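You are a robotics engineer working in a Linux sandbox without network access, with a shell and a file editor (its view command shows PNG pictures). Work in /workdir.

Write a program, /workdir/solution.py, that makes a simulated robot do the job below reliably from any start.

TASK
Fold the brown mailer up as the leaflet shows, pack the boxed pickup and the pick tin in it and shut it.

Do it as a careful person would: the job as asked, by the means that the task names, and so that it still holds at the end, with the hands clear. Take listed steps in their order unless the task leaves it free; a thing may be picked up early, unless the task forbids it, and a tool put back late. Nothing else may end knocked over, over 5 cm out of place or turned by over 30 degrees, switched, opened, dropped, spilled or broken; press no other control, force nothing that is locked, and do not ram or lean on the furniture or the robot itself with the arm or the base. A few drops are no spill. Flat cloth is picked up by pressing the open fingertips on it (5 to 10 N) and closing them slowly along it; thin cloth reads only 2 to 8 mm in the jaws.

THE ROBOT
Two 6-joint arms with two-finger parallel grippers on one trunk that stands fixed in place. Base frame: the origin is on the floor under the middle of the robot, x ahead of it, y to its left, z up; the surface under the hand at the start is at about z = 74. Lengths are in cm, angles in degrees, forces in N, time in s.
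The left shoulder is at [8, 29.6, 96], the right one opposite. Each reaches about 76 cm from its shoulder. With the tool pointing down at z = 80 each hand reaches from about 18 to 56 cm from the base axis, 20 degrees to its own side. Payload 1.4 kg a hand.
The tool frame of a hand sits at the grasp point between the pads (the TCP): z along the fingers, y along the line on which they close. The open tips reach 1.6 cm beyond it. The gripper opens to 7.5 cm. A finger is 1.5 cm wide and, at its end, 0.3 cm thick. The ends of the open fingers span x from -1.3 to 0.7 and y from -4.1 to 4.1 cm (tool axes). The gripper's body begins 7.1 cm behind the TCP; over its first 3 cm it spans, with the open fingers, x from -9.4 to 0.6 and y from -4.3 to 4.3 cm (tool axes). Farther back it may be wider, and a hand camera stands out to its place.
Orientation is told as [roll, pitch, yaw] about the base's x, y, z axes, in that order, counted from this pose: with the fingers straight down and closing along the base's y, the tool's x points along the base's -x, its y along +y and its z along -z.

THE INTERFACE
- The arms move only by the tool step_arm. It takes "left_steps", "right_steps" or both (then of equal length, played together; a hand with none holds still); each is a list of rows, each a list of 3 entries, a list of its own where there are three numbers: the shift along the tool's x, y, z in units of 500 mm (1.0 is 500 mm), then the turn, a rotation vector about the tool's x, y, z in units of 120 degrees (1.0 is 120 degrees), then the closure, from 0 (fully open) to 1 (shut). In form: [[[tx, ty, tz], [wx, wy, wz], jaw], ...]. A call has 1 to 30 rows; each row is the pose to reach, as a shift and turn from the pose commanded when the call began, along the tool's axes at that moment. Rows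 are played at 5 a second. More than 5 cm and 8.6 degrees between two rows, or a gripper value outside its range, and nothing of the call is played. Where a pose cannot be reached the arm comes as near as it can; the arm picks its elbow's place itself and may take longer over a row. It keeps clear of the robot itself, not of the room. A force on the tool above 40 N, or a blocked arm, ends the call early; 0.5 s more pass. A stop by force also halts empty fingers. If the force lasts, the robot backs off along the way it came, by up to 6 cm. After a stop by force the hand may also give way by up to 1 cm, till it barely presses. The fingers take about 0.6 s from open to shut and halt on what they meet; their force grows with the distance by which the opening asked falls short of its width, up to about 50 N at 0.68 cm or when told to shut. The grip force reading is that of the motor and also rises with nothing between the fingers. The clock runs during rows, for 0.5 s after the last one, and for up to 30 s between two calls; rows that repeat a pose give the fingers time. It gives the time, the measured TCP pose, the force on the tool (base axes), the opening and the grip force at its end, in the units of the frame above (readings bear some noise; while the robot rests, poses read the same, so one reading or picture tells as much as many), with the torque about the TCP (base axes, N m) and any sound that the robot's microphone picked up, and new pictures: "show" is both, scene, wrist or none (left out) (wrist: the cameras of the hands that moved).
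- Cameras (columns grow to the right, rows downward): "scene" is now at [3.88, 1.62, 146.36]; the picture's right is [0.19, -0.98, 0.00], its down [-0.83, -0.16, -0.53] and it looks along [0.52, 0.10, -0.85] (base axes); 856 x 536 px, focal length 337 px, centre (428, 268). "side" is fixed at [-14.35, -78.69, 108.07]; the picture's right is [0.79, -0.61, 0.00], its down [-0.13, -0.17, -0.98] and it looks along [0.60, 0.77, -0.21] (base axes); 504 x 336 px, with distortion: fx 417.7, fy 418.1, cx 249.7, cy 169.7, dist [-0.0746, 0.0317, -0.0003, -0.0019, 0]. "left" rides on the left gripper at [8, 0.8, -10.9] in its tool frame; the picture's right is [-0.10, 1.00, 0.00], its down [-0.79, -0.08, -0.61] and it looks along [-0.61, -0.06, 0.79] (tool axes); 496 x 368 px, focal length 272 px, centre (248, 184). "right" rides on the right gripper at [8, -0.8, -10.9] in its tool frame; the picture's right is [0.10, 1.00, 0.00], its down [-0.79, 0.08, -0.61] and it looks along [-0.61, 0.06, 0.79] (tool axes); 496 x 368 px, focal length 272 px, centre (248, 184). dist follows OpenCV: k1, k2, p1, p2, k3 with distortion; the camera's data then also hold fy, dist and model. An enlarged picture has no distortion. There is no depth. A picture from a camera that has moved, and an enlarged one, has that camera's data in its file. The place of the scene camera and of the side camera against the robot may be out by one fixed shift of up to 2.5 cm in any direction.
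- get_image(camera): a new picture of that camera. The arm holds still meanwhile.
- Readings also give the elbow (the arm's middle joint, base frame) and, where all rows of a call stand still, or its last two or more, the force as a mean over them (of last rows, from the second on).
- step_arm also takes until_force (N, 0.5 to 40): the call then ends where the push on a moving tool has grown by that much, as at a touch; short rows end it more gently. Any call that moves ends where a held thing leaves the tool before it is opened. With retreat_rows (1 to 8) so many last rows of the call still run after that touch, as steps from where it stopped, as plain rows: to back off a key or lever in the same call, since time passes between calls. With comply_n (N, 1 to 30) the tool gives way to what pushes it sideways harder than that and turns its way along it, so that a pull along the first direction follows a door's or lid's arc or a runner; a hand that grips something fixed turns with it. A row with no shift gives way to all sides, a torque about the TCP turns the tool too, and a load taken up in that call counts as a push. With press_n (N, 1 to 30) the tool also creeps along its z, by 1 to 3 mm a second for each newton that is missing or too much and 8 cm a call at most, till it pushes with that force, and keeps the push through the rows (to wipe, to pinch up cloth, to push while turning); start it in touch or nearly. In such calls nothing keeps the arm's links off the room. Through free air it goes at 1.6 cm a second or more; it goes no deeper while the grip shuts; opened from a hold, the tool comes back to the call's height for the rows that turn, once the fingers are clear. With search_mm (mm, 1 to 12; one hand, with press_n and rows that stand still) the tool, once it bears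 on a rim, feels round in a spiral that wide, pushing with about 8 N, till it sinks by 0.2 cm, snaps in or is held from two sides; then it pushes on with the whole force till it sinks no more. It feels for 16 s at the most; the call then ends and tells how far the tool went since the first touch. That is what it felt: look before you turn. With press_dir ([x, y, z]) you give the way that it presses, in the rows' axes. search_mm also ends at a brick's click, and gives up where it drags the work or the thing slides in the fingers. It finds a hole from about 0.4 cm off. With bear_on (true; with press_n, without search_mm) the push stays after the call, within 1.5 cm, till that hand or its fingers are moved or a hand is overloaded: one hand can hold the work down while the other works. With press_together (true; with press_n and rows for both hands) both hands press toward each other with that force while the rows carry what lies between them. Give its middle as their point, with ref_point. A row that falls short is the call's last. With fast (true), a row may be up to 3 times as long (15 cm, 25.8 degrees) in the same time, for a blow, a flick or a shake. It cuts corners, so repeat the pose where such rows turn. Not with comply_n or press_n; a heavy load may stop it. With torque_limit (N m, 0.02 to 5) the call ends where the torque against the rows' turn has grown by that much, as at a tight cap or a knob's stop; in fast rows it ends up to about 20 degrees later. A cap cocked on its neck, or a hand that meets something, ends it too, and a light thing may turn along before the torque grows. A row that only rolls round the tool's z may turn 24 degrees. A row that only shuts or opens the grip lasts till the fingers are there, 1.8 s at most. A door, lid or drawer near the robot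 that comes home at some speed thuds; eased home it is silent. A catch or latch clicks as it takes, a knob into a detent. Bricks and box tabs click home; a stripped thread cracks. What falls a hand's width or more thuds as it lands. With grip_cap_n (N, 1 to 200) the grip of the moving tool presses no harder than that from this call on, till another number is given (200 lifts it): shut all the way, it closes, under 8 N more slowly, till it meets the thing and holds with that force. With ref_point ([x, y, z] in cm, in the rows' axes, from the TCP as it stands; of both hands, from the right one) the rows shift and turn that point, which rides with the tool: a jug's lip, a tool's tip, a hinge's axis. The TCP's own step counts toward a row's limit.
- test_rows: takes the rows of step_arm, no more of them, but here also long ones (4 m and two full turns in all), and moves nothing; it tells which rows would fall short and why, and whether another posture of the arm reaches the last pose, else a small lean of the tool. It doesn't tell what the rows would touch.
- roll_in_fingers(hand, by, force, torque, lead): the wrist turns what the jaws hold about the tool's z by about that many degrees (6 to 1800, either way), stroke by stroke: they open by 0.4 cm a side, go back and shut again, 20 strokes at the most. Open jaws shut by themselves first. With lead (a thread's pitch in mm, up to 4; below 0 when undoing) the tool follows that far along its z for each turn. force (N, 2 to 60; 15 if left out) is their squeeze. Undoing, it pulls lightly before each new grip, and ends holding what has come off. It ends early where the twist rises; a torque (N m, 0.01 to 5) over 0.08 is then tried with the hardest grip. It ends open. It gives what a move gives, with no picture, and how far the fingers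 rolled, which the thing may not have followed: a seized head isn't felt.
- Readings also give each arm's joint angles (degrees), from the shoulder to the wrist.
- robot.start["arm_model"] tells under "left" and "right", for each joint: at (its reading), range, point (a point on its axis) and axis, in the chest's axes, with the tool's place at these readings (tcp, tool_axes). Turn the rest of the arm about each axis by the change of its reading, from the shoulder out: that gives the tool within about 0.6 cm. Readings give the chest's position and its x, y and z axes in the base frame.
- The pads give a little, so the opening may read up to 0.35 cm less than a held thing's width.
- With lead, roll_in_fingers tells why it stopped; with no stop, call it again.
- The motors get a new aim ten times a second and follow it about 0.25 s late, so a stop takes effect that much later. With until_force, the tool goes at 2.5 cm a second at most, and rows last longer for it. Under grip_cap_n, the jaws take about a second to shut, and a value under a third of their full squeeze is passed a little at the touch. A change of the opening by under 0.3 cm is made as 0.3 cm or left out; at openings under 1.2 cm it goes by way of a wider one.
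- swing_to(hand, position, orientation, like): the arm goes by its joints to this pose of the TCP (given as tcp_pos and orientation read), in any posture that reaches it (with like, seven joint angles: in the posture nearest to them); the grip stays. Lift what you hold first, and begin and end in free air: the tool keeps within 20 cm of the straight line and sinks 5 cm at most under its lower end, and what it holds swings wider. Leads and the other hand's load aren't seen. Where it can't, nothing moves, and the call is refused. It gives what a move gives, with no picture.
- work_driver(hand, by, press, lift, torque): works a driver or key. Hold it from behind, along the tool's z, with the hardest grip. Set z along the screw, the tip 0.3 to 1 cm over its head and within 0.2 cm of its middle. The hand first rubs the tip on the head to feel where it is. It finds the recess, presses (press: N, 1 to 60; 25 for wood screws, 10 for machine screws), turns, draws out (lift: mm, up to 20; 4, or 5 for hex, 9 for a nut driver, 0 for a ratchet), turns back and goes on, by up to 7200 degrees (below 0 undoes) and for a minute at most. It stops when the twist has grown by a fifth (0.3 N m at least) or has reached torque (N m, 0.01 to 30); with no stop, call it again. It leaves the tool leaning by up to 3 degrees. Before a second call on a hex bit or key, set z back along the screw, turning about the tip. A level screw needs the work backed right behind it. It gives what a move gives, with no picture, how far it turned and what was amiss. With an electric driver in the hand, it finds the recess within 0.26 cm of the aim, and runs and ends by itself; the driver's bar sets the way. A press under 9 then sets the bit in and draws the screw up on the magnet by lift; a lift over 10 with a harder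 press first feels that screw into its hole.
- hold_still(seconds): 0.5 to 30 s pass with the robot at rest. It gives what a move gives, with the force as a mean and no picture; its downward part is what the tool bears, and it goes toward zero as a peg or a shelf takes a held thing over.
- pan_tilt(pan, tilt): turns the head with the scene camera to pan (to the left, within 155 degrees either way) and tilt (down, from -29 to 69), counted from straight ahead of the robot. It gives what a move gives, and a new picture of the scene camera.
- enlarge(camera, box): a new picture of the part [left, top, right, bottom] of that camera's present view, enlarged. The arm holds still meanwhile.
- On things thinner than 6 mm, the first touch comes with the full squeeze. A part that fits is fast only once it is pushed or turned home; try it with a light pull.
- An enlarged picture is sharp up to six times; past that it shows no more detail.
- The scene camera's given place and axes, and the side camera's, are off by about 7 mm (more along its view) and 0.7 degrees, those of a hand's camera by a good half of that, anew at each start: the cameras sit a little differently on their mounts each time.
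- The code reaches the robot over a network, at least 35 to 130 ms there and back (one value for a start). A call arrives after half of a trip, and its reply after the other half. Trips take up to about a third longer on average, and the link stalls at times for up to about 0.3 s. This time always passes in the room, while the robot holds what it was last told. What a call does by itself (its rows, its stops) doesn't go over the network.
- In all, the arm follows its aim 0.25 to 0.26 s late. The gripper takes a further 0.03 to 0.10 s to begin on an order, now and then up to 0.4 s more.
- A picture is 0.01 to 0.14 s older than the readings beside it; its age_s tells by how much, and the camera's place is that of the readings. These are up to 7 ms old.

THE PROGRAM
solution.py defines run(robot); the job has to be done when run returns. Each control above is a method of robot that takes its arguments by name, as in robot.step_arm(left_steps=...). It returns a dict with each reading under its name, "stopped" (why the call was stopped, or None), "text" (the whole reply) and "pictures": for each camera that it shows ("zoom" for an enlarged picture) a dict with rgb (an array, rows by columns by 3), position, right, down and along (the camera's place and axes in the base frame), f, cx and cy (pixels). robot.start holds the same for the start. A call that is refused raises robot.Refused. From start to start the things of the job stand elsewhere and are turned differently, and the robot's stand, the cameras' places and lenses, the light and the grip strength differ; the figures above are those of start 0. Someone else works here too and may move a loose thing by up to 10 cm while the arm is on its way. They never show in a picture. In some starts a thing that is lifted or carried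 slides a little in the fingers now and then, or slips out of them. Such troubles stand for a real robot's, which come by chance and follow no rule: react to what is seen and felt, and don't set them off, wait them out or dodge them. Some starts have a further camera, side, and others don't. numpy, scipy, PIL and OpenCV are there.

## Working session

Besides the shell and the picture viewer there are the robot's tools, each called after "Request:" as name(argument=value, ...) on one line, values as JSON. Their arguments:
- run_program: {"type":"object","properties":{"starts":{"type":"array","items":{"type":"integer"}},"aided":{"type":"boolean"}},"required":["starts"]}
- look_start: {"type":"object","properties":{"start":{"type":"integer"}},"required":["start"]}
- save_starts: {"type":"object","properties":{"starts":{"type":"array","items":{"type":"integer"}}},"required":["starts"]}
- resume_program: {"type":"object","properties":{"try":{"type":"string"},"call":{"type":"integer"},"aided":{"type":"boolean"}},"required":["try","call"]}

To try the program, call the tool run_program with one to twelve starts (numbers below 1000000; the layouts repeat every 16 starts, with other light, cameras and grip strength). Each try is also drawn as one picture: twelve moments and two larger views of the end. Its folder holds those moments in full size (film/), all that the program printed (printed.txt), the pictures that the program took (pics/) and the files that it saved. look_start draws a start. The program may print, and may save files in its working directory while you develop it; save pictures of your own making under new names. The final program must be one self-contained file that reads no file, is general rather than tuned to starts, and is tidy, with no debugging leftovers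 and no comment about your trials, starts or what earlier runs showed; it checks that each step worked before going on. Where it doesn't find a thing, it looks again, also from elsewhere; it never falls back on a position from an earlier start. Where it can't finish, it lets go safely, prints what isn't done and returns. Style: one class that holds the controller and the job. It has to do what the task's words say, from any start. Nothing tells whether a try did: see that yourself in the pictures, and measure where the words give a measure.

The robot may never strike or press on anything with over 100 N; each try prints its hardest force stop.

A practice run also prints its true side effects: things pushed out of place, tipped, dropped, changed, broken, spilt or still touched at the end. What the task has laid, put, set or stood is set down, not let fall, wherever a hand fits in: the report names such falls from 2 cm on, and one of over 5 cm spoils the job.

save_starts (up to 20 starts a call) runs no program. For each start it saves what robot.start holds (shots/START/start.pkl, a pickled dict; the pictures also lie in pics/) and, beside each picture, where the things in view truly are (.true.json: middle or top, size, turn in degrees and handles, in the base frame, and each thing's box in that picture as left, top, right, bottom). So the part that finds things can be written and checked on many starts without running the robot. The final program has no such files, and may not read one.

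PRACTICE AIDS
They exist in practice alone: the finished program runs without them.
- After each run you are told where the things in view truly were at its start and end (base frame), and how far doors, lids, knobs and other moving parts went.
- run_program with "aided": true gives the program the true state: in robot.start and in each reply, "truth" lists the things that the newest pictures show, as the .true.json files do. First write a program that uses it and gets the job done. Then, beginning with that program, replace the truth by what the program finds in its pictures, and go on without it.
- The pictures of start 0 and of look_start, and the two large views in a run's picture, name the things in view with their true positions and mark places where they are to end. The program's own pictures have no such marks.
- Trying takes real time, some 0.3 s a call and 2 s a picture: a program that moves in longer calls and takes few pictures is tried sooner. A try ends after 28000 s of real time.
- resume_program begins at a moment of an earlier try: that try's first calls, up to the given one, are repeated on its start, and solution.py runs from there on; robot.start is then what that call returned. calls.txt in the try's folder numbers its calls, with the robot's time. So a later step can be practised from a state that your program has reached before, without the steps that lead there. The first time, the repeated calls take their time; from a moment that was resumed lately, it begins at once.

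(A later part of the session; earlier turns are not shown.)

```bash
cd /workdir; cat src/30_setup.py src/40_fold.py src/60_close.py
```

```text
    # ------------------------------------------------------------------ getting ready

    def park(self, *hands):
        """Raise the hands and take them to the sides, out of the scene camera's way."""
        paths = {}
        for hand in hands or NAME:
            position, axes = true_pose(hand, *self.read_pose(hand), self.state[ARM[hand]])
            tip = position + axes @ TIP
            paths[hand] = [Way(vec(tip[0], tip[1], max(tip[2], TABLE + 15)), axes, self.gap[hand], 4.5),
                           Way(vec(31, -38 * hand, TABLE + 19), SQUARE @ grip(hand, 100, 0, 10), self.gap[hand], 4.5)]
        self.move(paths)

    def calibrate(self, poses):
        """Look at the flat blank from these tool poses, to learn how the hands are off."""
        for (ahead, aside, height), *orientation in poses:
            middle = vec(*np.clip(self.state[BLANK][:2], (34, -7), (40, 7)), TABLE)
            self.move({hand: [Way(middle + (ahead, -aside * hand, height), SQUARE @ grip(hand, *orientation), OPEN, 4.5)]
                       for hand in NAME})
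            for hand in NAME:
                view = self.wrist_view(hand)
                self.fit_fingertips(view)
                self.fit(view, (40, 40, 25, 15, 8, 4, 3, 3))

    def slide_blank(self, goal, spread=8):
        """One stroke toward goal = (x, y, yaw), with a fingertip of each hand pressed on the card."""
        origin, frame = self.frame()
        yaw = self.state[BLANK][2]
        twist = np.clip(wrap(goal[2] - yaw), -50, 50)
        shift = vec(*goal[:2], TABLE) - origin + (turn([0, 0, goal[2]]) - turn([0, 0, yaw + twist])) @ MIDDLE
        tracks = {hand: [origin + shift * share + turn([0, 0, twist * (share - 0.5)]) @ vec(0, -spread * hand, 0)
                         for share in np.linspace(0, 1, int(max(np.linalg.norm(shift), abs(twist) / 7)) + 3)] for hand in NAME}
        axes = {hand: easiest(hand, tracks[hand], [SQUARE @ grip(hand, 180, 36, side) for side in (0, -10, -20, -30)])
                for hand in NAME}
        low = {hand: UP * (CARD + clearance(axes[hand], 0) - 0.25) for hand in NAME}
        self.move({hand: [Way(tracks[hand][0] + low[hand] + UP * height, axes[hand], 0, speed, -force * UP)
                          for height, speed, force in ((10, 4.5, 0), (1.5, 3, 0), (0, 0.7, 0), (0, 0.7, 7))] for hand in NAME})
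        began = {hand: self.true_tip(hand) for hand in NAME}
        self.move({hand: [Way(after + low[hand], axes[hand], 0, 2, 4 * unit(after - before) - 7 * UP)
                          for before, after in zip(tracks[hand], tracks[hand][1:])] for hand in NAME})
        ended = {hand: self.true_tip(hand) for hand in NAME}
        self.move({hand: [Way(ended[hand] + UP * height, axes[hand], 0, speed)
                          for height, speed in ((0, 1), (1.5, 0.7), (10, 4))] for hand in NAME})
        twist = wrap(atan2(*(ended[LEFT] - ended[RIGHT])[1::-1]) - atan2(*(began[LEFT] - began[RIGHT])[1::-1]))
        origin = (ended[LEFT] + ended[RIGHT]) / 2 + turn([0, 0, twist]) @ (origin - (began[LEFT] + began[RIGHT]) / 2)
        self.state[BLANK][:3] = origin[0], origin[1], wrap(yaw + twist)

    # ------------------------------------------------------------------ folding

    def angle(self, panel):
        return self.state[BLANK][2 + INDEX[panel]]

    def place_of(self, panel, angles=()):
        """A panel's rotation and shift in the mailer's frame, with some creases set anew."""
        blank = np.r_[0, 0, 0, self.state[BLANK][3:]]
        for name, value in dict(angles).items():
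            blank[2 + INDEX[name]] = value
        turns, shifts = shape_of(blank)
        return turns[INDEX[panel]], shifts[INDEX[panel]] - TABLE * UP

    def hold_down(self, hand, spot, axes, gap=0.0, force=16, height=11):
        touch = vec(*spot, CARD + clearance(axes, gap) - 0.2)
        self.go(hand, self.at((*spot, height), axes, gap, 4.5), self.at(touch + 1.5 * UP, axes, gap),
                self.at(touch, axes, gap, 0.7), self.at(touch, axes, gap, 0.5, -force * UP))

    def lift_off(self, hand, height=11):
        point, axes = self.tip(hand)
        return [self.at(point + UP * 1.5, axes, self.gap[hand], 1), self.at((*point[:2], max(height, point[2] + 2)), axes, self.gap[hand])]

    def by_flap(self, flap, reach, height, side, speed, inward=0, down=0):
        """A waypoint for the shut fingers' leading corner, reach outward of a flap's crease."""
        crease, outward, lean = flap
        axes = lean(side)
        return self.at(crease + (reach + 0.3) * outward + (height + clearance(axes, 0)) * UP, axes, 0, speed,
                       -inward * outward - down * UP)

    def pry_up(self, hand, flap, length, force=9, last=40):
        """Push on a flat flap's edge and raise it by friction, so that its crease sets a little."""
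        self.go(hand, self.by_flap(flap, length + 0.7, 1.5, -5, 3), self.by_flap(flap, length + 0.7, -0.1, -5, 0.5, 0, 11),
                self.by_flap(flap, length - 0.4, -0.1, -5, 0.7, force, 11), self.by_flap(flap, length - 0.4, -0.1, -5, 0.25, force, 3))
        path = [self.by_flap(flap, (length - 0.4) * cos(angle), (length - 0.4) * sin(angle), -5, 0.4,
                             force * cos(angle), force * sin(angle) - 3) for angle in np.linspace(0, last, 5)[1:]]
        self.follow(hand, path + path[-1:] * 3)
        self.go(hand, self.by_flap(flap, length + 1.5, length * sin(last), 10, 1))

    def push_over(self, hand, flap, length, last=150):
        """Go under a flap's raised edge and push it round its crease to last degrees."""
        path = [self.by_flap(flap, length + 1.2, 1.5, 40, 2), self.by_flap(flap, length + 1.0, 0.1, 40, 0.7)]
        for angle in [2, *range(10, last + 1, 10)]:
            radius = length - 1.5
            path.append(self.by_flap(flap, radius * cos(angle), radius * sin(angle), np.interp(angle, (0, 30, 90, 140), (40, 50, 50, 35)), 1))
        self.follow(hand, path)
        return path

    def follow(self, hand, path):
        self.go(hand, *path)

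    def riding(self, panel, point, axes, angles):
        """The pose in the mailer's frame of something that is fixed to a panel, told in flat coordinates."""
        turned, shift = self.place_of(panel, angles)
        return turned @ point + shift, turned @ axes

    def behind_lid(self, hand, angle, tilt=0, aside=7, speed=1.5, radius=6.2):
        """A waypoint for the shut fingers behind the lid, with the back wall at angle and the floor
        tilted up about the front crease. The lid's own crease gives a little."""
        lean = angle + tilt
        axes = grip(hand, 90, np.interp(lean, (0, 30, 90, 140), (10, 7, 2, -5)), np.interp(lean, (45, 75, 110, 140), (78, 65, 45, 35)))
        lid = angle + min(8, 0.3 * lean)
        point = vec(hand * aside, 11.28 + 6.9 * cos(angle) + radius * cos(lid) + 0.4 * sin(lid),
                    6.9 * sin(angle) + radius * sin(lid) - 0.4 * cos(lid))
        point = turn([tilt, 0, 0]) @ point + (0, -5.64, CARD / 2)
        return self.at(point, axes, 0, speed)

    def roll_up(self, flap, length, first, last, push=3):
        """Waypoints that raise a flap's lifted edge by friction and then push on its face."""
        crease, outward, lean = flap
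        path = []
        for angle in np.linspace(first, last, 14):
            axes = lean(np.interp(angle, (25, 80), (8, 30)))
            along = cos(angle) * outward + sin(angle) * UP
            onward = cos(angle) * UP - sin(angle) * outward
            by_edge = length * along + min(1.6, length * sin(angle) - 0.5) * axes[:, 2] + 0.7 * axes[:, 1] * np.sign(axes[:, 1] @ outward)
            by_face = (length - 1.3) * along - 0.5 * onward
            point = by_edge + (by_face - by_edge) * np.interp(angle, (60, 90), (0, 1))
            force = 2.5 * onward - np.interp(angle, (10, 70), (push, 0)) * along
            path.append(self.at(crease + point + CARD / 2 * UP, axes, 0, 0.8, force))
        return path

    def behind_ear(self, hand, wall, angle, radius=3.9, speed=1.0, push=2.0):
        """A waypoint for the shut fingers low on the outer face of a standing wall's ear."""
        toward = 1 if wall == 'front' else -1
        along, onward = vec(hand * cos(angle), toward * sin(angle), 0), vec(-hand * sin(angle), toward * cos(angle), 0)
        lean = 90 - self.angle(wall)
        point = vec(9 * hand, -toward * (5.64 + 2 * sin(lean)), 2.1 + radius * sin(angle) * sin(lean)) + radius * along - 0.6 * onward
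        if wall == 'back':
            axes = grip(hand, 90, np.interp(angle, (20, 75, 130), (5, 28, 42)), np.interp(angle, (75, 130), (60, 50)))
        else:
            axes = grip(hand, 180, 40, np.interp(angle, (30, 110), (-18, 0)))
        return self.at(point, axes, 0, speed, push * onward)

    def rolling(self, hand, outer, fold, radius, lean, gap, speed=1.0):
        """A waypoint with the inner fingertip on a side's inner wall, when the outer wall stands
        at outer and the inner wall is folded by fold."""
        def toward(angle):
            return vec(cos(angle), sin(angle))

        inner = (vec(9.33, CARD / 2) + 6.9 * toward(outer) + 0.69 * toward(outer + fold / 2)
                 + radius * toward(outer + fold) + 0.25 * toward(outer + fold - 90))
        middle = inner + gap / 2 * toward(-lean)
        return self.at((hand * middle[0], -0.5, middle[1]), grip(hand, 90, np.interp(outer, (15, 75), (15, 28)), lean), gap, speed)

    def square_wall(self, hand, wall, upright=90):
        """Take a leaning wall by its ear and stand it up."""
        ear, toward = (wall + ' ear', hand), 1 if wall == 'back' else -1

        def on_ear(angle, gap, above=0.0, speed=1.0):
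            point, _ = self.riding(ear, vec(12 * hand, 9.8 * toward, 0), np.eye(3), {wall: angle, ear: 88})
            axes = grip(hand, 90, angle - 40 if wall == 'back' else 20, 0)
            return self.at(point + above * UP, axes, gap, speed)

        first = self.angle(wall)
        self.go(hand, on_ear(first, 3.5, 7, 4), on_ear(first, 3.5, 0, 1.5))
        self.go(hand, on_ear(first, 0), on_ear(first, 0), grip_cap_n=12)
        self.go(hand, *[on_ear(angle, 0, 0, 0.6) for angle in np.linspace(first, upright, 4)[1:]])
        self.go(hand, on_ear(upright, 3.5), on_ear(upright, 3.5), on_ear(upright - 8, 3.5, 7, 2))

    def astride(self, hand, height, gap, force=0, speed=0.6, back=49):
        """A waypoint with the fingers on both faces of a side and the palm over its top."""
        point = (hand * (9.5 - max(gap, 1) / 2), np.interp(back, (28, 49), (0, 3.3)), height)
        return self.at(point, grip(hand, 90, back, 0), gap, speed, -force * UP)

    def curl_side(self, hand):
        """Go under a side's raised end, stand its outer wall up and roll the inner wall over the ears."""
        flap = (vec(16.3 * hand, 0, 0), vec(hand, 0, 0), lambda side: grip(hand, 90, 15, side))
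        under = [self.by_flap(flap, 8.5, 1.5, 40, 2), self.by_flap(flap, 8.2, 0.1, 40, 0.7), self.by_flap(flap, 5.5, 0.1, 48, 0.7)]
        self.go(hand, *under, *[self.rolling(hand, *stage) for stage in ROLL])

    def press_tabs(self, hand):
        """With a light pinch on a rolled side, press on its top with the palm until the tabs click."""
        self.clicks = 0
        self.go(hand, *[self.astride(hand, 3.3, 0)] * 2, grip_cap_n=4)
        for height, gap, force in ((2.7, 0, 8), (2.5, 0, 14), (2.4, 0, 20), (2.4, 1.3, 20)):
            if self.clicks < 2:
                self.go(hand, *[self.astride(hand, height, gap, force)] * 2)
        self.go(hand, self.astride(hand, 3.0, self.gap[hand], 0, 1.5))
        return self.clicks >= 2

    # ------------------------------------------------------------------ shutting

    def on_lid(self, point, axes, gap=0.0, speed=3.0, force=(0, 0, 0), lid=None):
        """A waypoint that rides with the lid, told as if the lid stood upright."""
        tipped = turn([self.angle('back') - 90 + (self.angle('lid') if lid is None else lid), 0, 0])
        return self.at(HINGE + tipped @ (point - HINGE), tipped @ axes, gap, speed, tipped @ force)

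    def by_lid_side(self, hand, aside, gap, speed=2.0, force=(0, 0, 0)):
        """A waypoint with the fingers on both faces of the upright lid and its flat wing."""
        return self.on_lid(vec(hand * aside, 5.64, 10.3), grip(hand, 180, 65, 0), gap, speed, force, 0)

    def behind_tuck(self, hand, angle, radius=5.2, push=0.0, speed=1.0):
        along, onward = vec(0, -sin(angle), cos(angle)), vec(0, -cos(angle), -sin(angle))
        axes = grip(hand, 180, 52, np.interp(angle, (70, 170), (-3, -32)))
        return self.on_lid(vec(-2.5 * hand, 5.64, 18.04) + radius * along - 0.5 * onward, axes, 0, speed, push * onward, 0)

    def behind_wing(self, hand, angle, radius=4.6, push=0.0, speed=1.0):
        along, onward = vec(hand * cos(angle), -sin(angle), 0), vec(-hand * sin(angle), -cos(angle), 0)
        axes = grip(hand, 90, np.interp(angle, (20, 75, 150), (5, 28, 50)), 62)
        return self.on_lid(vec(8.2 * hand, 5.64, 12.1) + radius * along - 0.6 * onward, axes, 0, speed, push * onward, 0)

    def by_front_wall(self, hand, height, gap, speed=2.0, ahead=0.0, force=0.0):
        return self.at((3.5 * hand, -5.64 + ahead, height), grip(hand, 180, 30, 0), gap, speed, -force * UP)

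    def over_corner(self, hand, lid, along, gap, lean, force=1.5, speed=1.0):
        """A waypoint with the far fingertip on the lid, along from its hinge, and the near one before the tuck."""
        outward = vec(0, cos(lid), sin(lid))
        far = HINGE + (hand, 0, 0) + along * vec(0, -sin(lid), cos(lid)) + 0.3 * outward
        return self.at(far - gap / 2 * vec(0, cos(lean), -sin(lean)), grip(hand, 180, 35, lean), gap, speed, -force * UP)

    def squeezing(self, hand, lid, lean, tuck=118, radius=3.5):
        """over_corner() with the near fingertip folding the tuck, so that the two pushes balance."""
        slope = 90 - lid - lean
        return self.over_corner(hand, lid, 11 - radius * sin(tuck - slope) / sin(slope), radius * sin(tuck) / sin(slope) + 0.4, lean, 5)
```

```bash
cd /workdir; cat dev/harness.py dev/tail.py dev/mk dev/l; cat dev/e5.py
```

```text
import pickle, glob, time
np.set_printoptions(precision=2, suppress=True, linewidth=170)
_log = open('log.txt', 'w'); _print = print
def print(*a): _print(*a, file=_log, flush=True)
TRUE = {'front': 'front wall', 'back': 'back wall', 'lid': 'lid', 'tuck': 'tuck flap'}
for _s in NAME:
    for _k, _v in (('front ear', 'front ear'), ('back ear', 'back ear'), ('wing', 'lid wing'), ('outer', 'outer wall'), ('top', 'wall top'), ('inner', 'inner wall')):
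        TRUE[_k, _s] = NAME[_s] + ' ' + _v
def short(n): return n if isinstance(n, str) else 'RL'[n[1] < 0] + ''.join(w[0] for w in n[0].split())
class Abort(Exception): pass
class Dev(MailerJob):
    def __init__(s, robot):
        s.T = {}; s.calls = 0; s.nrec = 0; s.fresh = set()
        if 'scene' not in (robot.start.get('pictures') or {}):
            robot.start['pictures'] = {'scene': None}
        super().__init__(robot); s.take(robot.start)
    def take(s, r):
        for t in r.get('truth') or []: s.T[t['name']] = t; s.fresh.add(t['name'])
    def call(s, control, **k):
        r = super().call(control, **k); s.calls += 1; s.take(r)
        if r.get('stopped'): print('STOP', s.calls, r['stopped'][:90])
        if r.get('sound') or 'click' in r['text'] or 'thud' in r['text']: print('SOUND', s.calls, r.get('sound') or [l for l in r['text'].split('\n') if 'click' in l or 'thud' in l])
        if 'short' in r['text'] and control == 'step_arm': print('SHORT', s.calls, '|'.join(l[:12] + l[l.find('('):][:130] for l in r['text'].split('\n') if 'short' in l))
        if getattr(s, 'strict', 1) and (r.get('stopped') and 'held thing' not in r['stopped'] or ('short' in r['text'] and control == 'step_arm')):
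            s.strict = 0; s.peek('abort', NAME); raise Abort
        return r
    def rows_to(s, hand, w):
        rows = super().rows_to(hand, w); sl = [joints_of(hand, p, a) for p, a, g in rows]; q, m = min(sl, key=lambda x: x[1])
        if m < 0: print('IK', s.calls, NAME[hand], 'slack %.0f' % m, q.round())
        return rows
    def ckpt(s, tag):
        print('CKPT', tag, 'call', s.calls, 't=%.0f' % s.reading['clock'])
        pickle.dump({k: v for k, v in s.__dict__.items() if k != 'robot'}, open('ck_%s.pkl' % tag, 'wb'))
    def restore(s, run, tag):
        rd = s.reading; s.__dict__.update(pickle.load(open(glob.glob('/workdir/runs/%s*/ck_%s.pkl' % (run, tag))[0], 'rb'))); s.reading.update(rd)
    def true_angles(s): return {n: s.T['brown mailer ' + v]['now'] for n, v in TRUE.items() if 'brown mailer ' + v in s.T}
    def tell(s, tag=''):
        m = s.T['brown mailer']
        print('%-10s t=%.0f' % (tag, s.reading['clock']), m['centre'], m['yaw'], m['tilt'],
              ' '.join('%s%s=%.0f' % (short(n), '' if 'brown mailer ' + TRUE[n] in s.fresh else '?', a) for n, a in s.true_angles().items() if abs(a) > .7))
    def peek(s, tag='', hands=()):
        s.fresh = set(); v = s.scene_view(s.frame()[0] + vec([-14, -24, 0], [26, 24, 0], [0, 0, 18])); s.tell(tag)
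        for h in hands: s.hand(h)
        return v
    def hand(s, h, tag=''):
        p, R = s.tip(h); rp, rR = s.read_pose(h); cp, cR = s.command[h]; F = s.frame()[1]
        print('   ', tag, NAME[h], 'tip', p, 'lag', (rp + rR @ TIP - cp - cR @ TIP) @ F, 'rot', (turn_of(rR @ cR.T) @ F).round(1), 'F', (vec(*s.reading[NAME[h] + '_wrist_force']) @ F).round(1), 'w', s.width(h))
    def record(s, tag, views):
        s.nrec += 1
        pickle.dump(dict(tag=tag, state=s.state.copy(), doubt=s.doubt.copy(), T=dict(s.T), angles=s.true_angles(),
                         views=[dict(v, logs=None, rgb=cv2.imencode('.png', v['rgb'])[1]) for v in views]), open('rec_%02d.pkl' % s.nrec, 'wb'))
    def sync(s, tag='', refit=True):
        s.fresh = set(); views = [s.scene_view(s.corners())] + [s.wrist_view(h) for h in NAME]
        for n, a in s.true_angles().items(): s.state[56 + INDEX[n]] = a
        s.record(tag, views); m = s.T['brown mailer']
        if refit:
            s.state[54:57] = s.true_place(); s.loosen(np.arange(54, 57), [.5, .5, 1.5]); s.loosen(np.arange(57, len(s.state)), np.full(17, .5)[:len(s.state) - 57])
            print('    fit', ['%.2f' % s.fit(v) for v in views])
        s.tell(tag)
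    def true_place(s):
        m = s.T['brown mailer']; return vec(*m['centre'][:2], m['yaw']) + getattr(s, 'bias', 0)
    def note_bias(s):
        s.bias = 0; s.bias = s.state[54:57] - s.true_place(); print('bias', s.bias)
    def fit_place(s):
        v = s.scene_view(s.corners())
        for n, a in s.true_angles().items(): s.state[56 + INDEX[n]] = a
        if s.T['brown mailer']['tilt'] < 2: s.state[54:57] = s.true_place()
        s.loosen(np.arange(54, 57), [.5, .5, 1.5]); return s.fit(v)
    def trace(s, hand, path, names, every=1):
        F = s.frame()[1]
        for i in range(0, len(path), every):
            s.go(hand, *path[i:i + every]); s.scene_view(s.corners()); rp, rR = s.read_pose(hand); cp, cR = s.command[hand]; a = s.true_angles()
            print('    %2d' % i, 'tip', s.tip(hand)[0].round(1), 'lag', ((rp + rR @ TIP - cp - cR @ TIP) @ F).round(1), 'F', (vec(*s.reading[NAME[hand] + '_wrist_force']) @ F).round(),
                  ' '.join('%s=%.0f' % (short(n), a.get(n, -999)) for n in names), s.T['brown mailer']['centre'][:2], s.T['brown mailer']['yaw'], s.T['brown mailer']['tilt'])
    def shove(s, h, name, goal):
        t=s.T[name]; c=vec(*t['centre']); fin=wrap(t['yaw']-(45 if h==RIGHT else -45)); fin=(fin+90)%180-90+(45 if h==RIGHT else -45); A=tool(fin); c[2]=TABLE+.8; g=vec(*goal,TABLE+.9)
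        s.go(h,Way(c+10*UP,A,OPEN,4.5),Way(c,A,OPEN,2)); s.go(h,*[Way(c,A,0)]*3,grip_cap_n=15); print('w',s.width(h))
        s.go(h,Way(c+1.5*UP,A,0,1),Way(g+1.5*UP,A,0,3),Way(g,A,0,.7)); s.go(h,Way(g,A,OPEN),Way(g,A,OPEN),Way(g+10*UP,A,OPEN),grip_cap_n=200); s.park(h)
    def closeup(s, h, point, half=60):
        v=s.wrist_view(h); o,F=s.frame(); u=project(v,o+F@vec(*point)); u=np.clip(u,(half,half*.74),(496-half,368-half*.74))
        z=s.view_of(s.call('enlarge',camera=NAME[h],box=[int(u[0]-half),int(u[1]-half*.74),int(u[0]+half),int(u[1]+half*.74)])['pictures']['zoom'],h); s.record('close',[z]); return z

_run=run
def run(robot):
    try: _run(robot)
    except Abort: pass
#!/bin/bash
cd /workdir; cat src/[0-8]*.py dev/harness.py dev/$1.py dev/tail.py > solution.py; python3 -m py_compile solution.py
#!/bin/bash
cd /workdir; d=$(ls -d runs/* | sort -t/ -k2 -n | tail -${1:-1}); for x in $d; do echo "== $x"; cat $x/log.txt $x/printed.txt 2>/dev/null | cut -c1-220; done
CAL=[((2,17,12),90,0,0),((2,15,11),90,20,45),((-2,15,11),130,35,0),((-5,14,12),175,30,0),((6,16,9),90,15,10),((0,14,13),90,50,10),((-2,15,12),170,25,-40)]
def run(robot):
    d=Dev(robot); d.park(); d.call('pan_tilt',pan=0,tilt=62); d.scene_view()
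    d.state[54:57]=d.true_place()
    print(d.fit(d.scene_view(d.corners()),(40,40,25,15,8,4,3,3)))
    d.calibrate(CAL); d.park(); d.note_bias(); d.sync('start')
    d.slide_blank(RIGHT,vec(30,0,-90)); d.park(); d.sync('slid'); d.ckpt('slid')
    for h in (RIGHT,LEFT):
        d.hold_down(-h,(-3*h,18),grip(-h,90,15,35)); d.hand(-h,'hold')
        path=d.push_flap_over(h,(8.2*h,19),(h,0),5.85,lambda sd:grip(h,90,15,sd)); d.peek('over',(h,-h))
        for t in ((0,10,20,30,60) if h==RIGHT else (10,)):
            d.wait(t); d.go(h,*path[-2:-9:-1]); d.peek('rest+%d'%t); d.go(h,*path[-8:])
        d.go(h,*path[-2:-9:-1])
        d.move({k:d.lift_off(k) for k in NAME}); d.park(); d.sync('wing')
    d.ckpt('wings')
```

```bash
cd /workdir; for f in e19 e21 e25 e29 e31; do echo "#### $f"; cat dev/$f.py; done
```

```text
#### e19
def run(robot):
    d=Dev(robot); d.restore('015','slid'); h=RIGHT; N=['front','back','lid',('wing',h)]
    d.slide_blank(vec(34,2,-92),8); d.park(); d.sync('P1')
    d.hold_down(-h,(.5*h,18.5),grip(-h,90,25,15)); d.fit_place()
    flap=(vec(8.2*h,18.7,0),vec(h,0,0),lambda sd:grip(h,90,18,sd))
    d.go(h,d.by_flap(flap,7,9,0,4.5))
    for i in range(3):
        d.pry_up(h,flap,5.85,9); d.peek('pried'); d.fit_place()
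        if d.true_angles()['wing',h]>6: break
    d.go(h,d.by_flap(flap,7,1.5,40,2),d.by_flap(flap,6.8,.1,40,.7),d.by_flap(flap,4.4,.1,52,.7),d.by_flap(flap,4.7,.1,55,.7))
    d.go(-h,*d.lift_off(-h,5))
    d.hold_down(-h,(5*h,-8),grip(-h,180,30,15),height=5); d.fit_place()
    d.go(h,d.behind_lid(h,2,5,12.3,1),d.behind_lid(h,3,6,9,1)); d.peek('in',(h,))
    path=[d.behind_lid(h,min(10,t/2),t,9) for t in (8,15,22,30,38,45)]
    d.go(h,*path); d.wait(8); d.go(h,*path[-2::-1]); d.peek('down')
    d.go(-h,*d.lift_off(-h,7)); d.peek('free')
    d.hold_down(-h,(4*h,-2),grip(-h,180,28,-14),height=7); d.peek('held',(-h,)); d.fit_place()
    d.go(h,*[d.behind_lid(h,a,0,9) for a in range(15,101,10)]); d.peek('A'); d.wait(4)
    d.go(h,*[d.behind_lid(h,a,0,9) for a in (90,75,60,48)]); d.peek('rest')
    d.go(-h,*d.lift_off(-h,7)); d.fit_place()
    d.hold_down(-h,(-18.5*h,0),grip(-h,180,38,0),7.5,22,height=7); d.fit_place()
    path=[d.behind_lid(h,a,0,np.interp(a,(55,100),(9,6))) for a in range(55,146,10)]
    d.go(h,*path); d.peek('B',(h,)); d.wait(10)
    d.go(h,*path[-2:1:-1]); d.go(h,d.behind_lid(h,72,aside=17))
    d.move({k:d.lift_off(k) for k in NAME}); d.park(); d.sync('B')
    d.slide_blank(vec(39,0,-90),12); d.park(); d.sync('slid'); d.ckpt('slid')
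    d.hold_down(-h,(-1.5*h,2),grip(-h,180,38,-4),0,18); d.fit_place(); d.peek('hold',(-h,))
    flap=(vec(2*h,-5.64,0),vec(0,-1,0),lambda sd:grip(h,180,33,-sd))
    path=d.roll_up(flap,6.81,d.angle('front')+3,143)
    d.go(h,d.by_flap(flap,7.5,9,5,4.5),d.by_flap(flap,7.5,1.0,5,1.5),*path); d.peek('over',(h,-h)); d.wait(10); d.go(h,*path[-2:4:-1])
    d.go(h,*d.lift_off(h)); d.go(-h,*d.lift_off(-h)); d.park(); d.sync('front'); d.ckpt('front')
    for h in (RIGHT,LEFT):
        d.hold_down(-h,(-4*h,-1.3),grip(-h,180,20,0),0,20,13); d.fit_place(); d.peek('hold',(-h,))
        for wall in ('back','front'):
            ear=(wall+' ear',h); w=d.behind_ear(h,wall,d.angle(ear)-18,7,3,0)
            d.go(h,w._replace(point=w.point+vec(0,-3*h,9),speed=4.5),w,d.behind_ear(h,wall,d.angle(ear)-18,push=0)); d.peek('by',(h,))
            path=[d.behind_ear(h,wall,a) for a in range(5,156,15)]
            d.trace(h,path,[ear,wall,'lid'],3 if h==RIGHT else 11); d.wait(6)
            d.go(h,*[d.behind_ear(h,wall,a,push=0) for a in (140,120,100,80,65)]); d.peek('rest')
            w=d.behind_ear(h,wall,65,push=0,speed=3); d.go(h,w._replace(point=w.point+vec(0,-6*h,7)))
        d.go(-h,*d.lift_off(-h,13)); d.park(); d.sync('ears'); d.ckpt('ears%d'%h)
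#### e21
def run(robot):
    d=Dev(robot); d.restore('037','front')
    for h in (RIGHT,LEFT):
        d.hold_down(-h,(-4*h,-1),grip(-h,180,20,0),0,20,13); d.fit_place()
        for wall in ('back','front'):
            ear=(wall+' ear',h); w=d.behind_ear(h,wall,-22,7,3,0)
            d.go(h,w._replace(point=w.point+vec(0,-3*h,9),speed=4.5),w,d.behind_ear(h,wall,-25,push=0))
            path=[d.behind_ear(h,wall,a) for a in range(5,156,15)]
            d.trace(h,path,[ear,wall,'lid',('wing',h)],3 if h==RIGHT else 11); d.wait(6)
            d.go(h,*[d.behind_ear(h,wall,a,push=0) for a in (140,120,100,80,65)])
            w=d.behind_ear(h,wall,65,push=0,speed=3); d.go(h,w._replace(point=w.point+vec(0,-7*h,5))); d.peek('rest')
        d.go(h,*d.lift_off(h,13)); d.go(-h,*d.lift_off(-h,13)); d.park(); d.sync('ears'); d.ckpt('ears%d'%h)
#### e25
def run(robot):
    d=Dev(robot); d.restore('040','ears'); d.carrying=False
    for h in (RIGHT,LEFT):
        N=[(n,h) for n in ('outer','top','inner','front ear','back ear')]+['front','back']
        d.hold_down(-h,(-4.3*h,0),grip(-h,90,30,12),0,20,13); d.fit_place()
        if h==RIGHT:
            for w in ('front','back'): d.square_wall(h,w); d.peek(w)
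            d.ckpt('square')
        flap=(vec(16.3*h,0,0),vec(h,0,0),lambda sd:grip(h,90,15,sd))
        d.go(h,d.by_flap(flap,8,9,0,4.5)); d.pry_up(h,flap,7.28,9,52); d.peek('pried')
        d.go(h,d.by_flap(flap,8.5,1.5,40,2),d.by_flap(flap,8.2,.1,40,.7),d.by_flap(flap,5.5,.1,48,.7))
        d.go(h,*[d.rolling(h,*p) for p in ((6,25,5,52,0),(15,37,5.3,55,0),(30,42,5.5,60,2),(45,48,5.5,62,5),(60,55,5.5,62,7.5))])
        path=[d.rolling(h,*p) for p in ((75,62,5.5,58,7.5),(86,72,5.3,50,7.5),(88,88,5,40,7.5),(80,98,4.5,35,7.5),(78,110,4.3,28,7.5),(82,122,4.3,20,6.5),(86,135,4.3,12,5),(90,148,4.5,5,None),(90,165,4.7,0,None),(90,180,4.7,0,None))]
        d.trace(h,path[:6],N,3); d.trace(h,path[6:],N,1 if h==RIGHT else 4)
        w=path[-1]; d.go(h,w._replace(gap=0),w._replace(gap=0),grip_cap_n=30); d.peek('pinch',(h,))
        d.go(h,w._replace(gap=3),w._replace(gap=3)); d.peek('open')
        d.go(h,*d.lift_off(h,13)); d.go(-h,*d.lift_off(-h,13)); d.park(); d.sync('side'); d.ckpt('side%d'%h)
#### e29
def run(robot):
    d=Dev(robot); d.restore('048','curl'); h=RIGHT
    P=lambda z,gap,F=0,sp=.6,y=3,b=50:d.at((h*(9.5-max(gap,1)/2),y,z),grip(h,90,b,0),gap,sp,-F*UP)
    d.go(h,P(3.8,2.6,0,1.5),P(3.3,1.6)); d.go(h,P(3.3,0),P(3.3,0),grip_cap_n=12); d.peek('pinch',(h,))
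    d.go(-h,*d.lift_off(-h,9))
    for wall in ('front','back'): d.square_wall(-h,wall,93); d.peek(wall,(h,))
    d.go(-h,d.at((-3.5,-1,12),grip(-h,180,30,0),7.5),d.at((-3.5,-1,8.5),grip(-h,180,30,0),7.5)); d.ckpt('clamped')
    d.go(h,P(3.3,0),P(3.3,0),grip_cap_n=4); d.peek('cap4',(h,))
    for z,F in ((2.7,8),(2.5,14),(2.4,20)):
        d.go(h,P(z,0,F)); d.peek('z%.1f'%z,(h,))
    d.closeup(-h,(8.6,-1,1.3),65); d.closeup(-h,(8.6,-1,7),65); d.closeup(h,(8.6,-5,6.5),90)
    d.go(h,P(2.4,1.3,20),P(2.4,1.3,20)); d.peek('gap1.3',(h,)); d.closeup(-h,(8.6,-1,1.3),65)
    d.go(h,P(2.4,0,20),P(2.4,0,20),grip_cap_n=25); d.peek('cap25',(h,)); d.closeup(-h,(8.6,-1,1.3),65)
    d.go(h,P(2.6,0,0)); d.go(h,P(2.6,3),P(3.5,3)); d.peek('open',(h,))
#### e31
def run(robot):
    d=Dev(robot); d.restore('054','side1'); h=LEFT; hand=h
    d.hold_down(-h,(-3*h,0),grip(-h,90,30,4),0,20,13); d.fit_place()
    flap=(vec(16.3*h,0,0),vec(h,0,0),lambda sd:grip(h,90,15,sd))
    d.go(h,d.by_flap(flap,8,9,0,4.5)); d.pry_up(h,flap,7.28,9,52)
    d.clicks=0
    under = [d.by_flap(flap, 8.5, 1.5, 40, 2), d.by_flap(flap, 8.2, 0.1, 40, 0.7), d.by_flap(flap, 5.5, 0.1, 48, 0.7)]
    d.go(h,*under,*[d.rolling(h,*s) for s in ROLL[:12]],grip_cap_n=20); d.peek('rolled',(h,))
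    d.go(-h,*d.lift_off(-h,6),d.at((-9*h,-2,14),grip(-h,130,30,10))); d.peek('free',(h,)); d.ckpt('free')
    d.go(h,*[d.rolling(h,*s) for s in ROLL[12:]]); d.peek('curled',(h,))
    for z,g in ((2.6,3.6),(1.9,3.2),(1.8,2.4),(1.8,1.7),(1.8,1.0)):
        d.go(h,*[d.astride(h,z,g,back=28)]*2,grip_cap_n=20); d.peek('z%.1f g%.1f'%(z,g),(h,))
    print(d.clicks)
    d.go(h,*[d.astride(h,1.8,0,back=28)]*2,grip_cap_n=20); d.peek('pinch',(h,)); print(d.clicks)
    if d.clicks<2:
        d.go(h,d.astride(h,2.5,1.8,back=28),d.astride(h,3.3,1.6)); print(d.press_tabs(h)); d.peek('pressed',(h,))
    d.go(h,d.astride(h,3.3,3,back=28),d.astride(h,11,3,0,2,28)); d.park(); d.sync('side2'); d.ckpt('side2')
```

```bash
cd /workdir; for f in e33 e36 e37 top geo g10; do echo "#### $f"; cat dev/$f.py; done
```

```text
#### e33
def run(robot):
    d=Dev(robot); d.restore('056','side2'); h=LEFT
    d.go(h,d.astride(h,11,1,0,4.5)._replace(gap=3),d.astride(h,3.3,1,0,2)._replace(gap=3))
    for z,g,F in ((2.7,1.5,8),(2.4,1.5,18)): d.go(h,*[d.astride(h,z,1,F)._replace(gap=g)]*2)
    d.go(h,d.astride(h,3.3,1,0,1.5)._replace(gap=3),d.astride(h,11,1,0,2)._replace(gap=3)); d.park(); d.fit_place(); d.tell('side')
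    for h,name,X,Y,z,off in ((RIGHT,'pick tin',3.2,-.1,.55,0),(LEFT,'boxed pickup',-3.2,-.2,1.2,.5)):
        t=d.T[name]; c=vec(*t['centre'][:2],TABLE+z)
        fin=0 if h==RIGHT else wrap(t['yaw']+45+90)%180-90-45
        A=tool(fin,33); B=grip(h,90,33,0); c=c-off*vec(cos(fin),sin(fin),0)
        d.go(h,Way(c+10*UP,A,OPEN,4.5),Way(c,A,OPEN,2)); d.go(h,*[Way(c,A,0)]*3,grip_cap_n=15); print('w',d.width(h))
        d.carrying=True; d.go(h,Way(c+9*UP,A,0,2),d.at((23*h,-2,z+9),B),d.at((X,-2,z+9),B),d.at((X,Y,z+8.5),B)); d.peek('over',(h,))
        d.go(h,d.at((X,Y,z+2),B,0,1.5),d.at((X,Y,z+.3),B,0,.5)); d.peek('down',(h,)); d.carrying=False
        g=d.width(h)+.8; d.go(h,*[d.at((X,Y,z+.3),B,g)]*3,d.at((X,Y,4),B,g,1.5),d.at((X,Y-2,12),B,g,2)); d.park(h); d.sync(name); print(d.T[name])
    d.ckpt('packed')
    h=RIGHT
    d.go(-h,d.by_lid_side(-h,18,4,4.5),d.by_lid_side(-h,7.1,4)); d.go(-h,*[d.by_lid_side(-h,7.1,0)]*2,grip_cap_n=40); d.peek('pinched',(-h,))
    w=d.behind_tuck(h,-18,speed=2); d.go(h,w._replace(point=w.point+vec(-3,-16*h,4),speed=4.5),w._replace(point=w.point+vec(0,0,3)),w)
    for a in range(5,171,15):
        F=2.5+a/40; on=vec(0,-cos(a),0)
        d.move({h:[d.behind_tuck(h,a,push=F)],-h:[d.by_lid_side(-h,7.1,0,force=-F*on)]})
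        if a%30==20: d.peek('a%d'%a,(h,-h))
    d.wait(10)
    d.move({h:[d.behind_tuck(h,a) for a in (150,130,110,90,75)],-h:[d.by_lid_side(-h,7.1,0)]}); d.peek('rest')
    w=d.behind_tuck(h,75,speed=3); d.go(h,w._replace(point=w.point+vec(0,-10*h,3)))
    d.go(-h,*[d.by_lid_side(-h,7.1,3)]*3,d.by_lid_side(-h,18,3)); d.park(); d.sync('tuck'); d.ckpt('tuck')
#### e36
def run(robot):
    d=Dev(robot); d.restore('059','packed'); h=RIGHT
    d.go(-h,d.by_lid_side(-h,18,4,4.5),d.by_lid_side(-h,7.1,4)); d.go(-h,*[d.by_lid_side(-h,7.1,0)]*2,grip_cap_n=40)
    w=d.behind_tuck(h,-18,speed=2); d.go(h,w._replace(point=w.point+vec(-3,-16*h,4),speed=4.5),w._replace(point=w.point+vec(0,0,3)),w)
    for a in range(10,131,15):
        F=np.interp(a,(10,50,100),(4,5,4)); on=vec(0,-cos(a),0)
        d.move({h:[d.behind_tuck(h,a,push=F)],-h:[d.by_lid_side(-h,7.1,0,force=-.7*F*on)]})
    d.peek('a%d'%a,(h,-h)); d.wait(8)
    d.move({h:[d.behind_tuck(h,a) for a in (110,90,70,55)],-h:[d.by_lid_side(-h,7.1,0)]}); d.peek('rest')
    w=d.behind_tuck(h,55,speed=3); d.go(h,w._replace(point=w.point+vec(0,-10*h,3)))
    d.go(-h,*[d.by_lid_side(-h,7.1,3)]*3,d.by_lid_side(-h,18,3)); d.park(); d.sync('tuck'); d.ckpt('tuck')
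    for h in (RIGHT,LEFT):
        d.go(-h,d.by_front_wall(-h,12,3,4.5,-3),d.by_front_wall(-h,8.3,3),d.by_front_wall(-h,4.8,3)); d.go(-h,*[d.by_front_wall(-h,4.8,0)]*2,grip_cap_n=25); d.go(-h,d.by_front_wall(-h,4.8,0,force=6))
        w=d.behind_wing(h,-22,8,speed=3); d.go(h,w._replace(point=w.point+vec(0,-3*h,3),speed=4.5),w,d.behind_wing(h,-22))
        d.trace(h,[d.behind_wing(h,a,push=1+a/60) for a in range(5,171,15)],[('wing',h),'tuck','lid'],12); d.wait(10)
        d.go(h,*[d.behind_wing(h,a) for a in (150,130,110,90,70)])
        w=d.behind_wing(h,70,speed=3); d.go(h,w._replace(point=w.point+vec(0,-8*h,3)))
        d.go(-h,*[d.by_front_wall(-h,4.8,3)]*3,d.by_front_wall(-h,8.3,3),d.by_front_wall(-h,12,3,3,-3)); d.park(); d.sync('wing')
    d.ckpt('wings'); h=RIGHT
    w=d.over_corner(h,-6,13,6.2,0,0,2); d.go(h,w._replace(point=w.point+vec(-5,-14*h,2),speed=4.5),w._replace(speed=4),grip_cap_n=20)
    P=[d.over_corner(h,-5,10.5,6,0,3)]+[d.squeezing(h,a,np.interp(a,(0,35,62),(0,3,-22)),120,4.1) for a in (0,8,16,24,35,42,48,54,58,62)]
    P+=[d.over_corner(h,*p) for p in [(64,6.2,5.5,-4,4),(66,6.2,7.5,0,4),(78,6.2,7.5,0,4),(88,6.2,7.5,0,5),(90,6.2,7.5,0,10)]]
    d.trace(h,P,['lid','tuck',('wing',1),('wing',-1)]); d.wait(10)
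    d.go(h,d.over_corner(h,80,6.2,7.5,0,0)); d.go(h,*d.lift_off(h,20)); d.park(); d.sync('shut'); d.wait(30); d.peek('later'); d.ckpt('shut')
#### e37
def run(robot):
    d=Dev(robot); d.restore('063','wings'); h=RIGHT
    w=d.over_corner(h,-4,14.5,5.4,0,0,3); d.go(h,w._replace(point=w.point+vec(-2,-14*h,0),speed=4.5),w,grip_cap_n=20)
    P=[d.over_corner(h,-4,12,5.4,0,2),d.over_corner(h,-4,11,5.4,0,3),d.over_corner(h,-3,10,5,0,4)]+[d.squeezing(h,a,np.interp(a,(0,35,62),(0,3,-22)),118,4.1) for a in (2,8,16,24,35,42,48,54,58,62)]
    P+=[d.over_corner(h,*p) for p in [(64,6.2,5.5,-4,4),(66,6.2,7.5,0,4),(78,6.2,7.5,0,4),(88,6.2,7.5,0,5),(90,6.2,7.5,0,10)]]
    d.trace(h,P,['lid','tuck',('wing',1),('wing',-1)]); d.wait(10)
    d.go(h,d.over_corner(h,80,6.2,7.5,0,0)); d.go(h,*d.lift_off(h,20)); d.park(); d.sync('shut'); d.wait(30); d.peek('later'); d.ckpt('shut')
#### top
exec(open('/workdir/src/00_head.py').read())
import pickle,json,sys
def load(i):
    s=pickle.load(open(f'/workdir/shots/{i}/start.pkl','rb')); p=s['pictures']['scene']
    v={'rgb':p['rgb'],'f':p['f'],'centre':vec(p['cx'],p['cy']),'eye':vec(*p['position']),'axes':np.stack([p[k] for k in('right','down','along')],1)}
    T=json.load(open(f'/workdir/shots/{i}/pics/000_scene.true.json')); T=T if isinstance(T,list) else T['things']
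    return s,v,{t['name']:t for t in T}
if __name__=='__main__':
    ims=[]
    for i in range(16):
        s,v,T=load(i); k=2.7
        x,y=np.meshgrid(95-np.arange(int(95*k))/k,70-np.arange(int(140*k))/k,indexing='ij')
        im=np.nan_to_num(sample(v['rgb'].astype(np.float32),project(v,np.stack([x,y,x*0+TABLE],-1)))).astype(np.uint8).copy()
        for g in (20,40,60,80): cv2.line(im,(0,int((95-g)*k)),(10,int((95-g)*k)),(0,255,0)); cv2.circle(im,(int(70*k),int((95-g)*k)),1,(0,255,0))
        cv2.putText(im,str(i),(5,18),0,.6,(0,255,0),2); ims.append(im)
        print(i,*['%s %s %s'%(n[:9],T[n]['centre'][:2],T[n]['yaw']) for n in('brown mailer','boxed pickup','pick tin') if n in T], [round(a) for a in s['left_tcp_pos']],[round(a) for a in s['right_tcp_pos']], 'side' in s['pictures'])
    cv2.imwrite('/tmp/a.png',np.vstack([np.hstack(ims[i:i+4]) for i in range(0,16,4)])[...,::-1])
#### geo
exec(open('/workdir/src/00_head.py').read())
from scipy.spatial import cKDTree
np.set_printoptions(precision=1, suppress=True, linewidth=170)
def short(n): return n if isinstance(n, str) else 'RL'[n[1] < 0] + ''.join(w[0] for w in n[0].split())
def hand_points(hand, gap):
    """tool-frame points (from the TIP) with radii and part names"""
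    P=[]
    for h in np.arange(0,8.8,.5):
        lo=np.interp(h,(0,1,3,5,6.5,8.7),(-.5,-1.4,-3.5,-6.5,-10,-9.4)); t=np.interp(h,(0,7.5),(.3,2.3))
        for x in np.linspace(lo,.7,int((.7-lo)/.6)+2):
            for s in (1,-1):
                for y in (gap/2,min(gap/2+t,4.3)): P.append((x-.1,s*y,-h,0,0 if h<1.6 else 1))
    for h in (8.7,9.7,10.7,11.7):
        for x in np.linspace(-9.4,.6,11):
            for y in np.linspace(-4.3,4.3,9): P.append((x,y,-h,0,2))
    for h in np.arange(13,19,1.5): P.append((-4.34,0,-h,3.6,3))
    for s in np.linspace(0,1,6): P.append((-1+9*s,-.8*hand*s,-15+2.5*s,.6,4))
    P.append((8,-.8*hand,-12.5,2.1,4))
    return np.array(P)
PART=['tip','finger','body','wrist','camera','arm']
def world(hand, place, point, axes, gap):
    o,F=vec(place[0],place[1],TABLE),turn([0,0,place[2]]); tip=o+F@point; A=F@axes
    H=hand_points(hand,gap); pts=tip+H[:,:3]@A.T; q,slack=joints_of(hand,tip-A@TIP,A)
    d=vec(cos(q[0]),sin(q[0]),0); L=lambda a:d*sin(a)+UP*cos(a)
    e=shoulder(hand)+2*d+UPPER_ARM*L(q[1]); w=e+FOREARM*L(q[2]); w2=w+WRIST_LINK*L(q[3])
    arm=np.vstack([np.linspace(e,w,9),np.linspace(w,w2,3),[w2+k*L(q[3]-90) for k in (3,6)]])
    return np.vstack([pts,arm]),np.r_[H[:,3],[3.6]*14],np.r_[H[:,4],[5]*14].astype(int),q,slack
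def blank_of(place, angles):
    b=np.r_[place,np.zeros(len(PANELS)-1)]
    for n,a in angles.items(): b[2+INDEX[n]]=a
    return b
def place_of(panel, angles):
    t,s=shape_of(blank_of((0,0,0),angles)); return t[INDEX[panel]],s[INDEX[panel]]-TABLE*UP
def riding(panel,point,axes,angles):
    t,s=place_of(panel,angles); return t@point+s,t@axes
def panel_dist(i,shape,pts):
    l=(pts-shape[1][i])@shape[0][i]; c=OUTLINE[i][:,:2]; a=np.roll(c,-1,0)-c
    rel=l[:,None,:2]-c; cr=a[:,0]*rel[...,1]-a[:,1]*rel[...,0]; ins=(cr>0).all(1)|(cr<0).all(1)
    t=np.clip((rel*a).sum(2)/(a*a).sum(1),0,1); dd=np.linalg.norm(rel-t[...,None]*a,axis=2).min(1)
    return np.hypot(np.where(ins,0,dd),l[:,2])-.15
def check(place, angles, hands, skip=(), lim=1.5):
    """hands: {hand:(point,axes,gap)}; returns list of (clearance, what) under lim"""
    out=[]; shape=shape_of(blank_of(place,angles)); W={h:world(h,place,*v) for h,v in hands.items()}
    for h,(p,r,part,q,slack) in W.items():
        n='RL'[h<0]
        out.append((slack/5,n+':ik%s'%q.round().astype(int)))
        m=part>1; d=p[m,2]-TABLE-r[m]; out.append((d.min()-.5,n+':table/'+PART[part[m][d.argmin()]]))
        e=np.maximum(np.c_[p[:,0]-16,np.abs(p[:,1])-39,p[:,2]-90],0); d=np.linalg.norm(e,axis=1)-r; out.append((d.min(),n+':deck/'+PART[part[d.argmin()]]))
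        for i,name in enumerate(PANELS):
            if (h,name) in skip: m=part>1
            else: m=part>=0
            if abs(shape[0][i][2,2]-1)<1e-3 and shape[1][i][2]<TABLE+.2: continue
            d=panel_dist(i,shape,p[m])-r[m]; out.append((d.min(),n+':'+short(name)+'/'+PART[part[m][d.argmin()]]))
    if len(W)==2:
        a,b=W[RIGHT],W[LEFT]; d=np.linalg.norm(a[0][:,None]-b[0],axis=2)-a[1][:,None]-b[1]; i,j=np.unravel_index(d.argmin(),d.shape)
        out.append((d.min()-1,'hands:'+PART[a[2][i]]+'/'+PART[b[2][j]]))
    return sorted(o for o in out if o[0]<lim)
def show(o): return ' '.join('%s=%.1f'%(w,c) for c,w in o)
def best(place, cases, hand, options, other=None, skip=(), top=4, gap=0):
    """cases: [(point, angles)]; options: (fin,back,side) list"""
    out=[]
    for o in options:
        worst=[]
        for p,a in cases:
            hs={hand:(np.array(p,float),grip(hand,*o),gap)}
            if other: hs[-hand]=other
            r=[x for x in check(place,a,hs,skip,9) if not x[1].startswith('RL'[hand>0]+':')]
            worst.append(r[0])
            if r[0][0]<-1.5: break
        out.append((min(worst),o))
    out.sort(key=lambda x:-x[0][0])
    for (c,w),o in out[:top]: print('   ',o,'%.1f'%c,w)
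#### g10
exec(open('/workdir/dev/geo.py').read())
BOX={'front':90,'back':90}
for s in (1,-1): BOX.update({('front ear',s):90,('back ear',s):90,('outer',s):90,('top',s):90,('inner',s):90})
for place in ((37.5,0,-90),(39,-8,-90)):
  for h in (1,):
    print(place,h,'tuck')
    hold=(vec(-7.2*h,5.64,10.5),grip(-h,180,65,0),0.3)
    for a in (-15,0,30,60,90,120,150,170):
        al,on=vec(0,-sin(a),cos(a)),vec(0,-cos(a),-sin(a))
        p=vec(-2.5*h,5.64,18.04)+5.2*al-.5*on; A=grip(h,180,52,np.interp(a,(70,170),(-3,-32)))
        print('  ',a,show(check(place,{**BOX,'tuck':max(a,0)},{h:(p,A,0),-h:hold},[(h,'tuck'),(-h,'lid'),(-h,('wing',-h))],4)))
```

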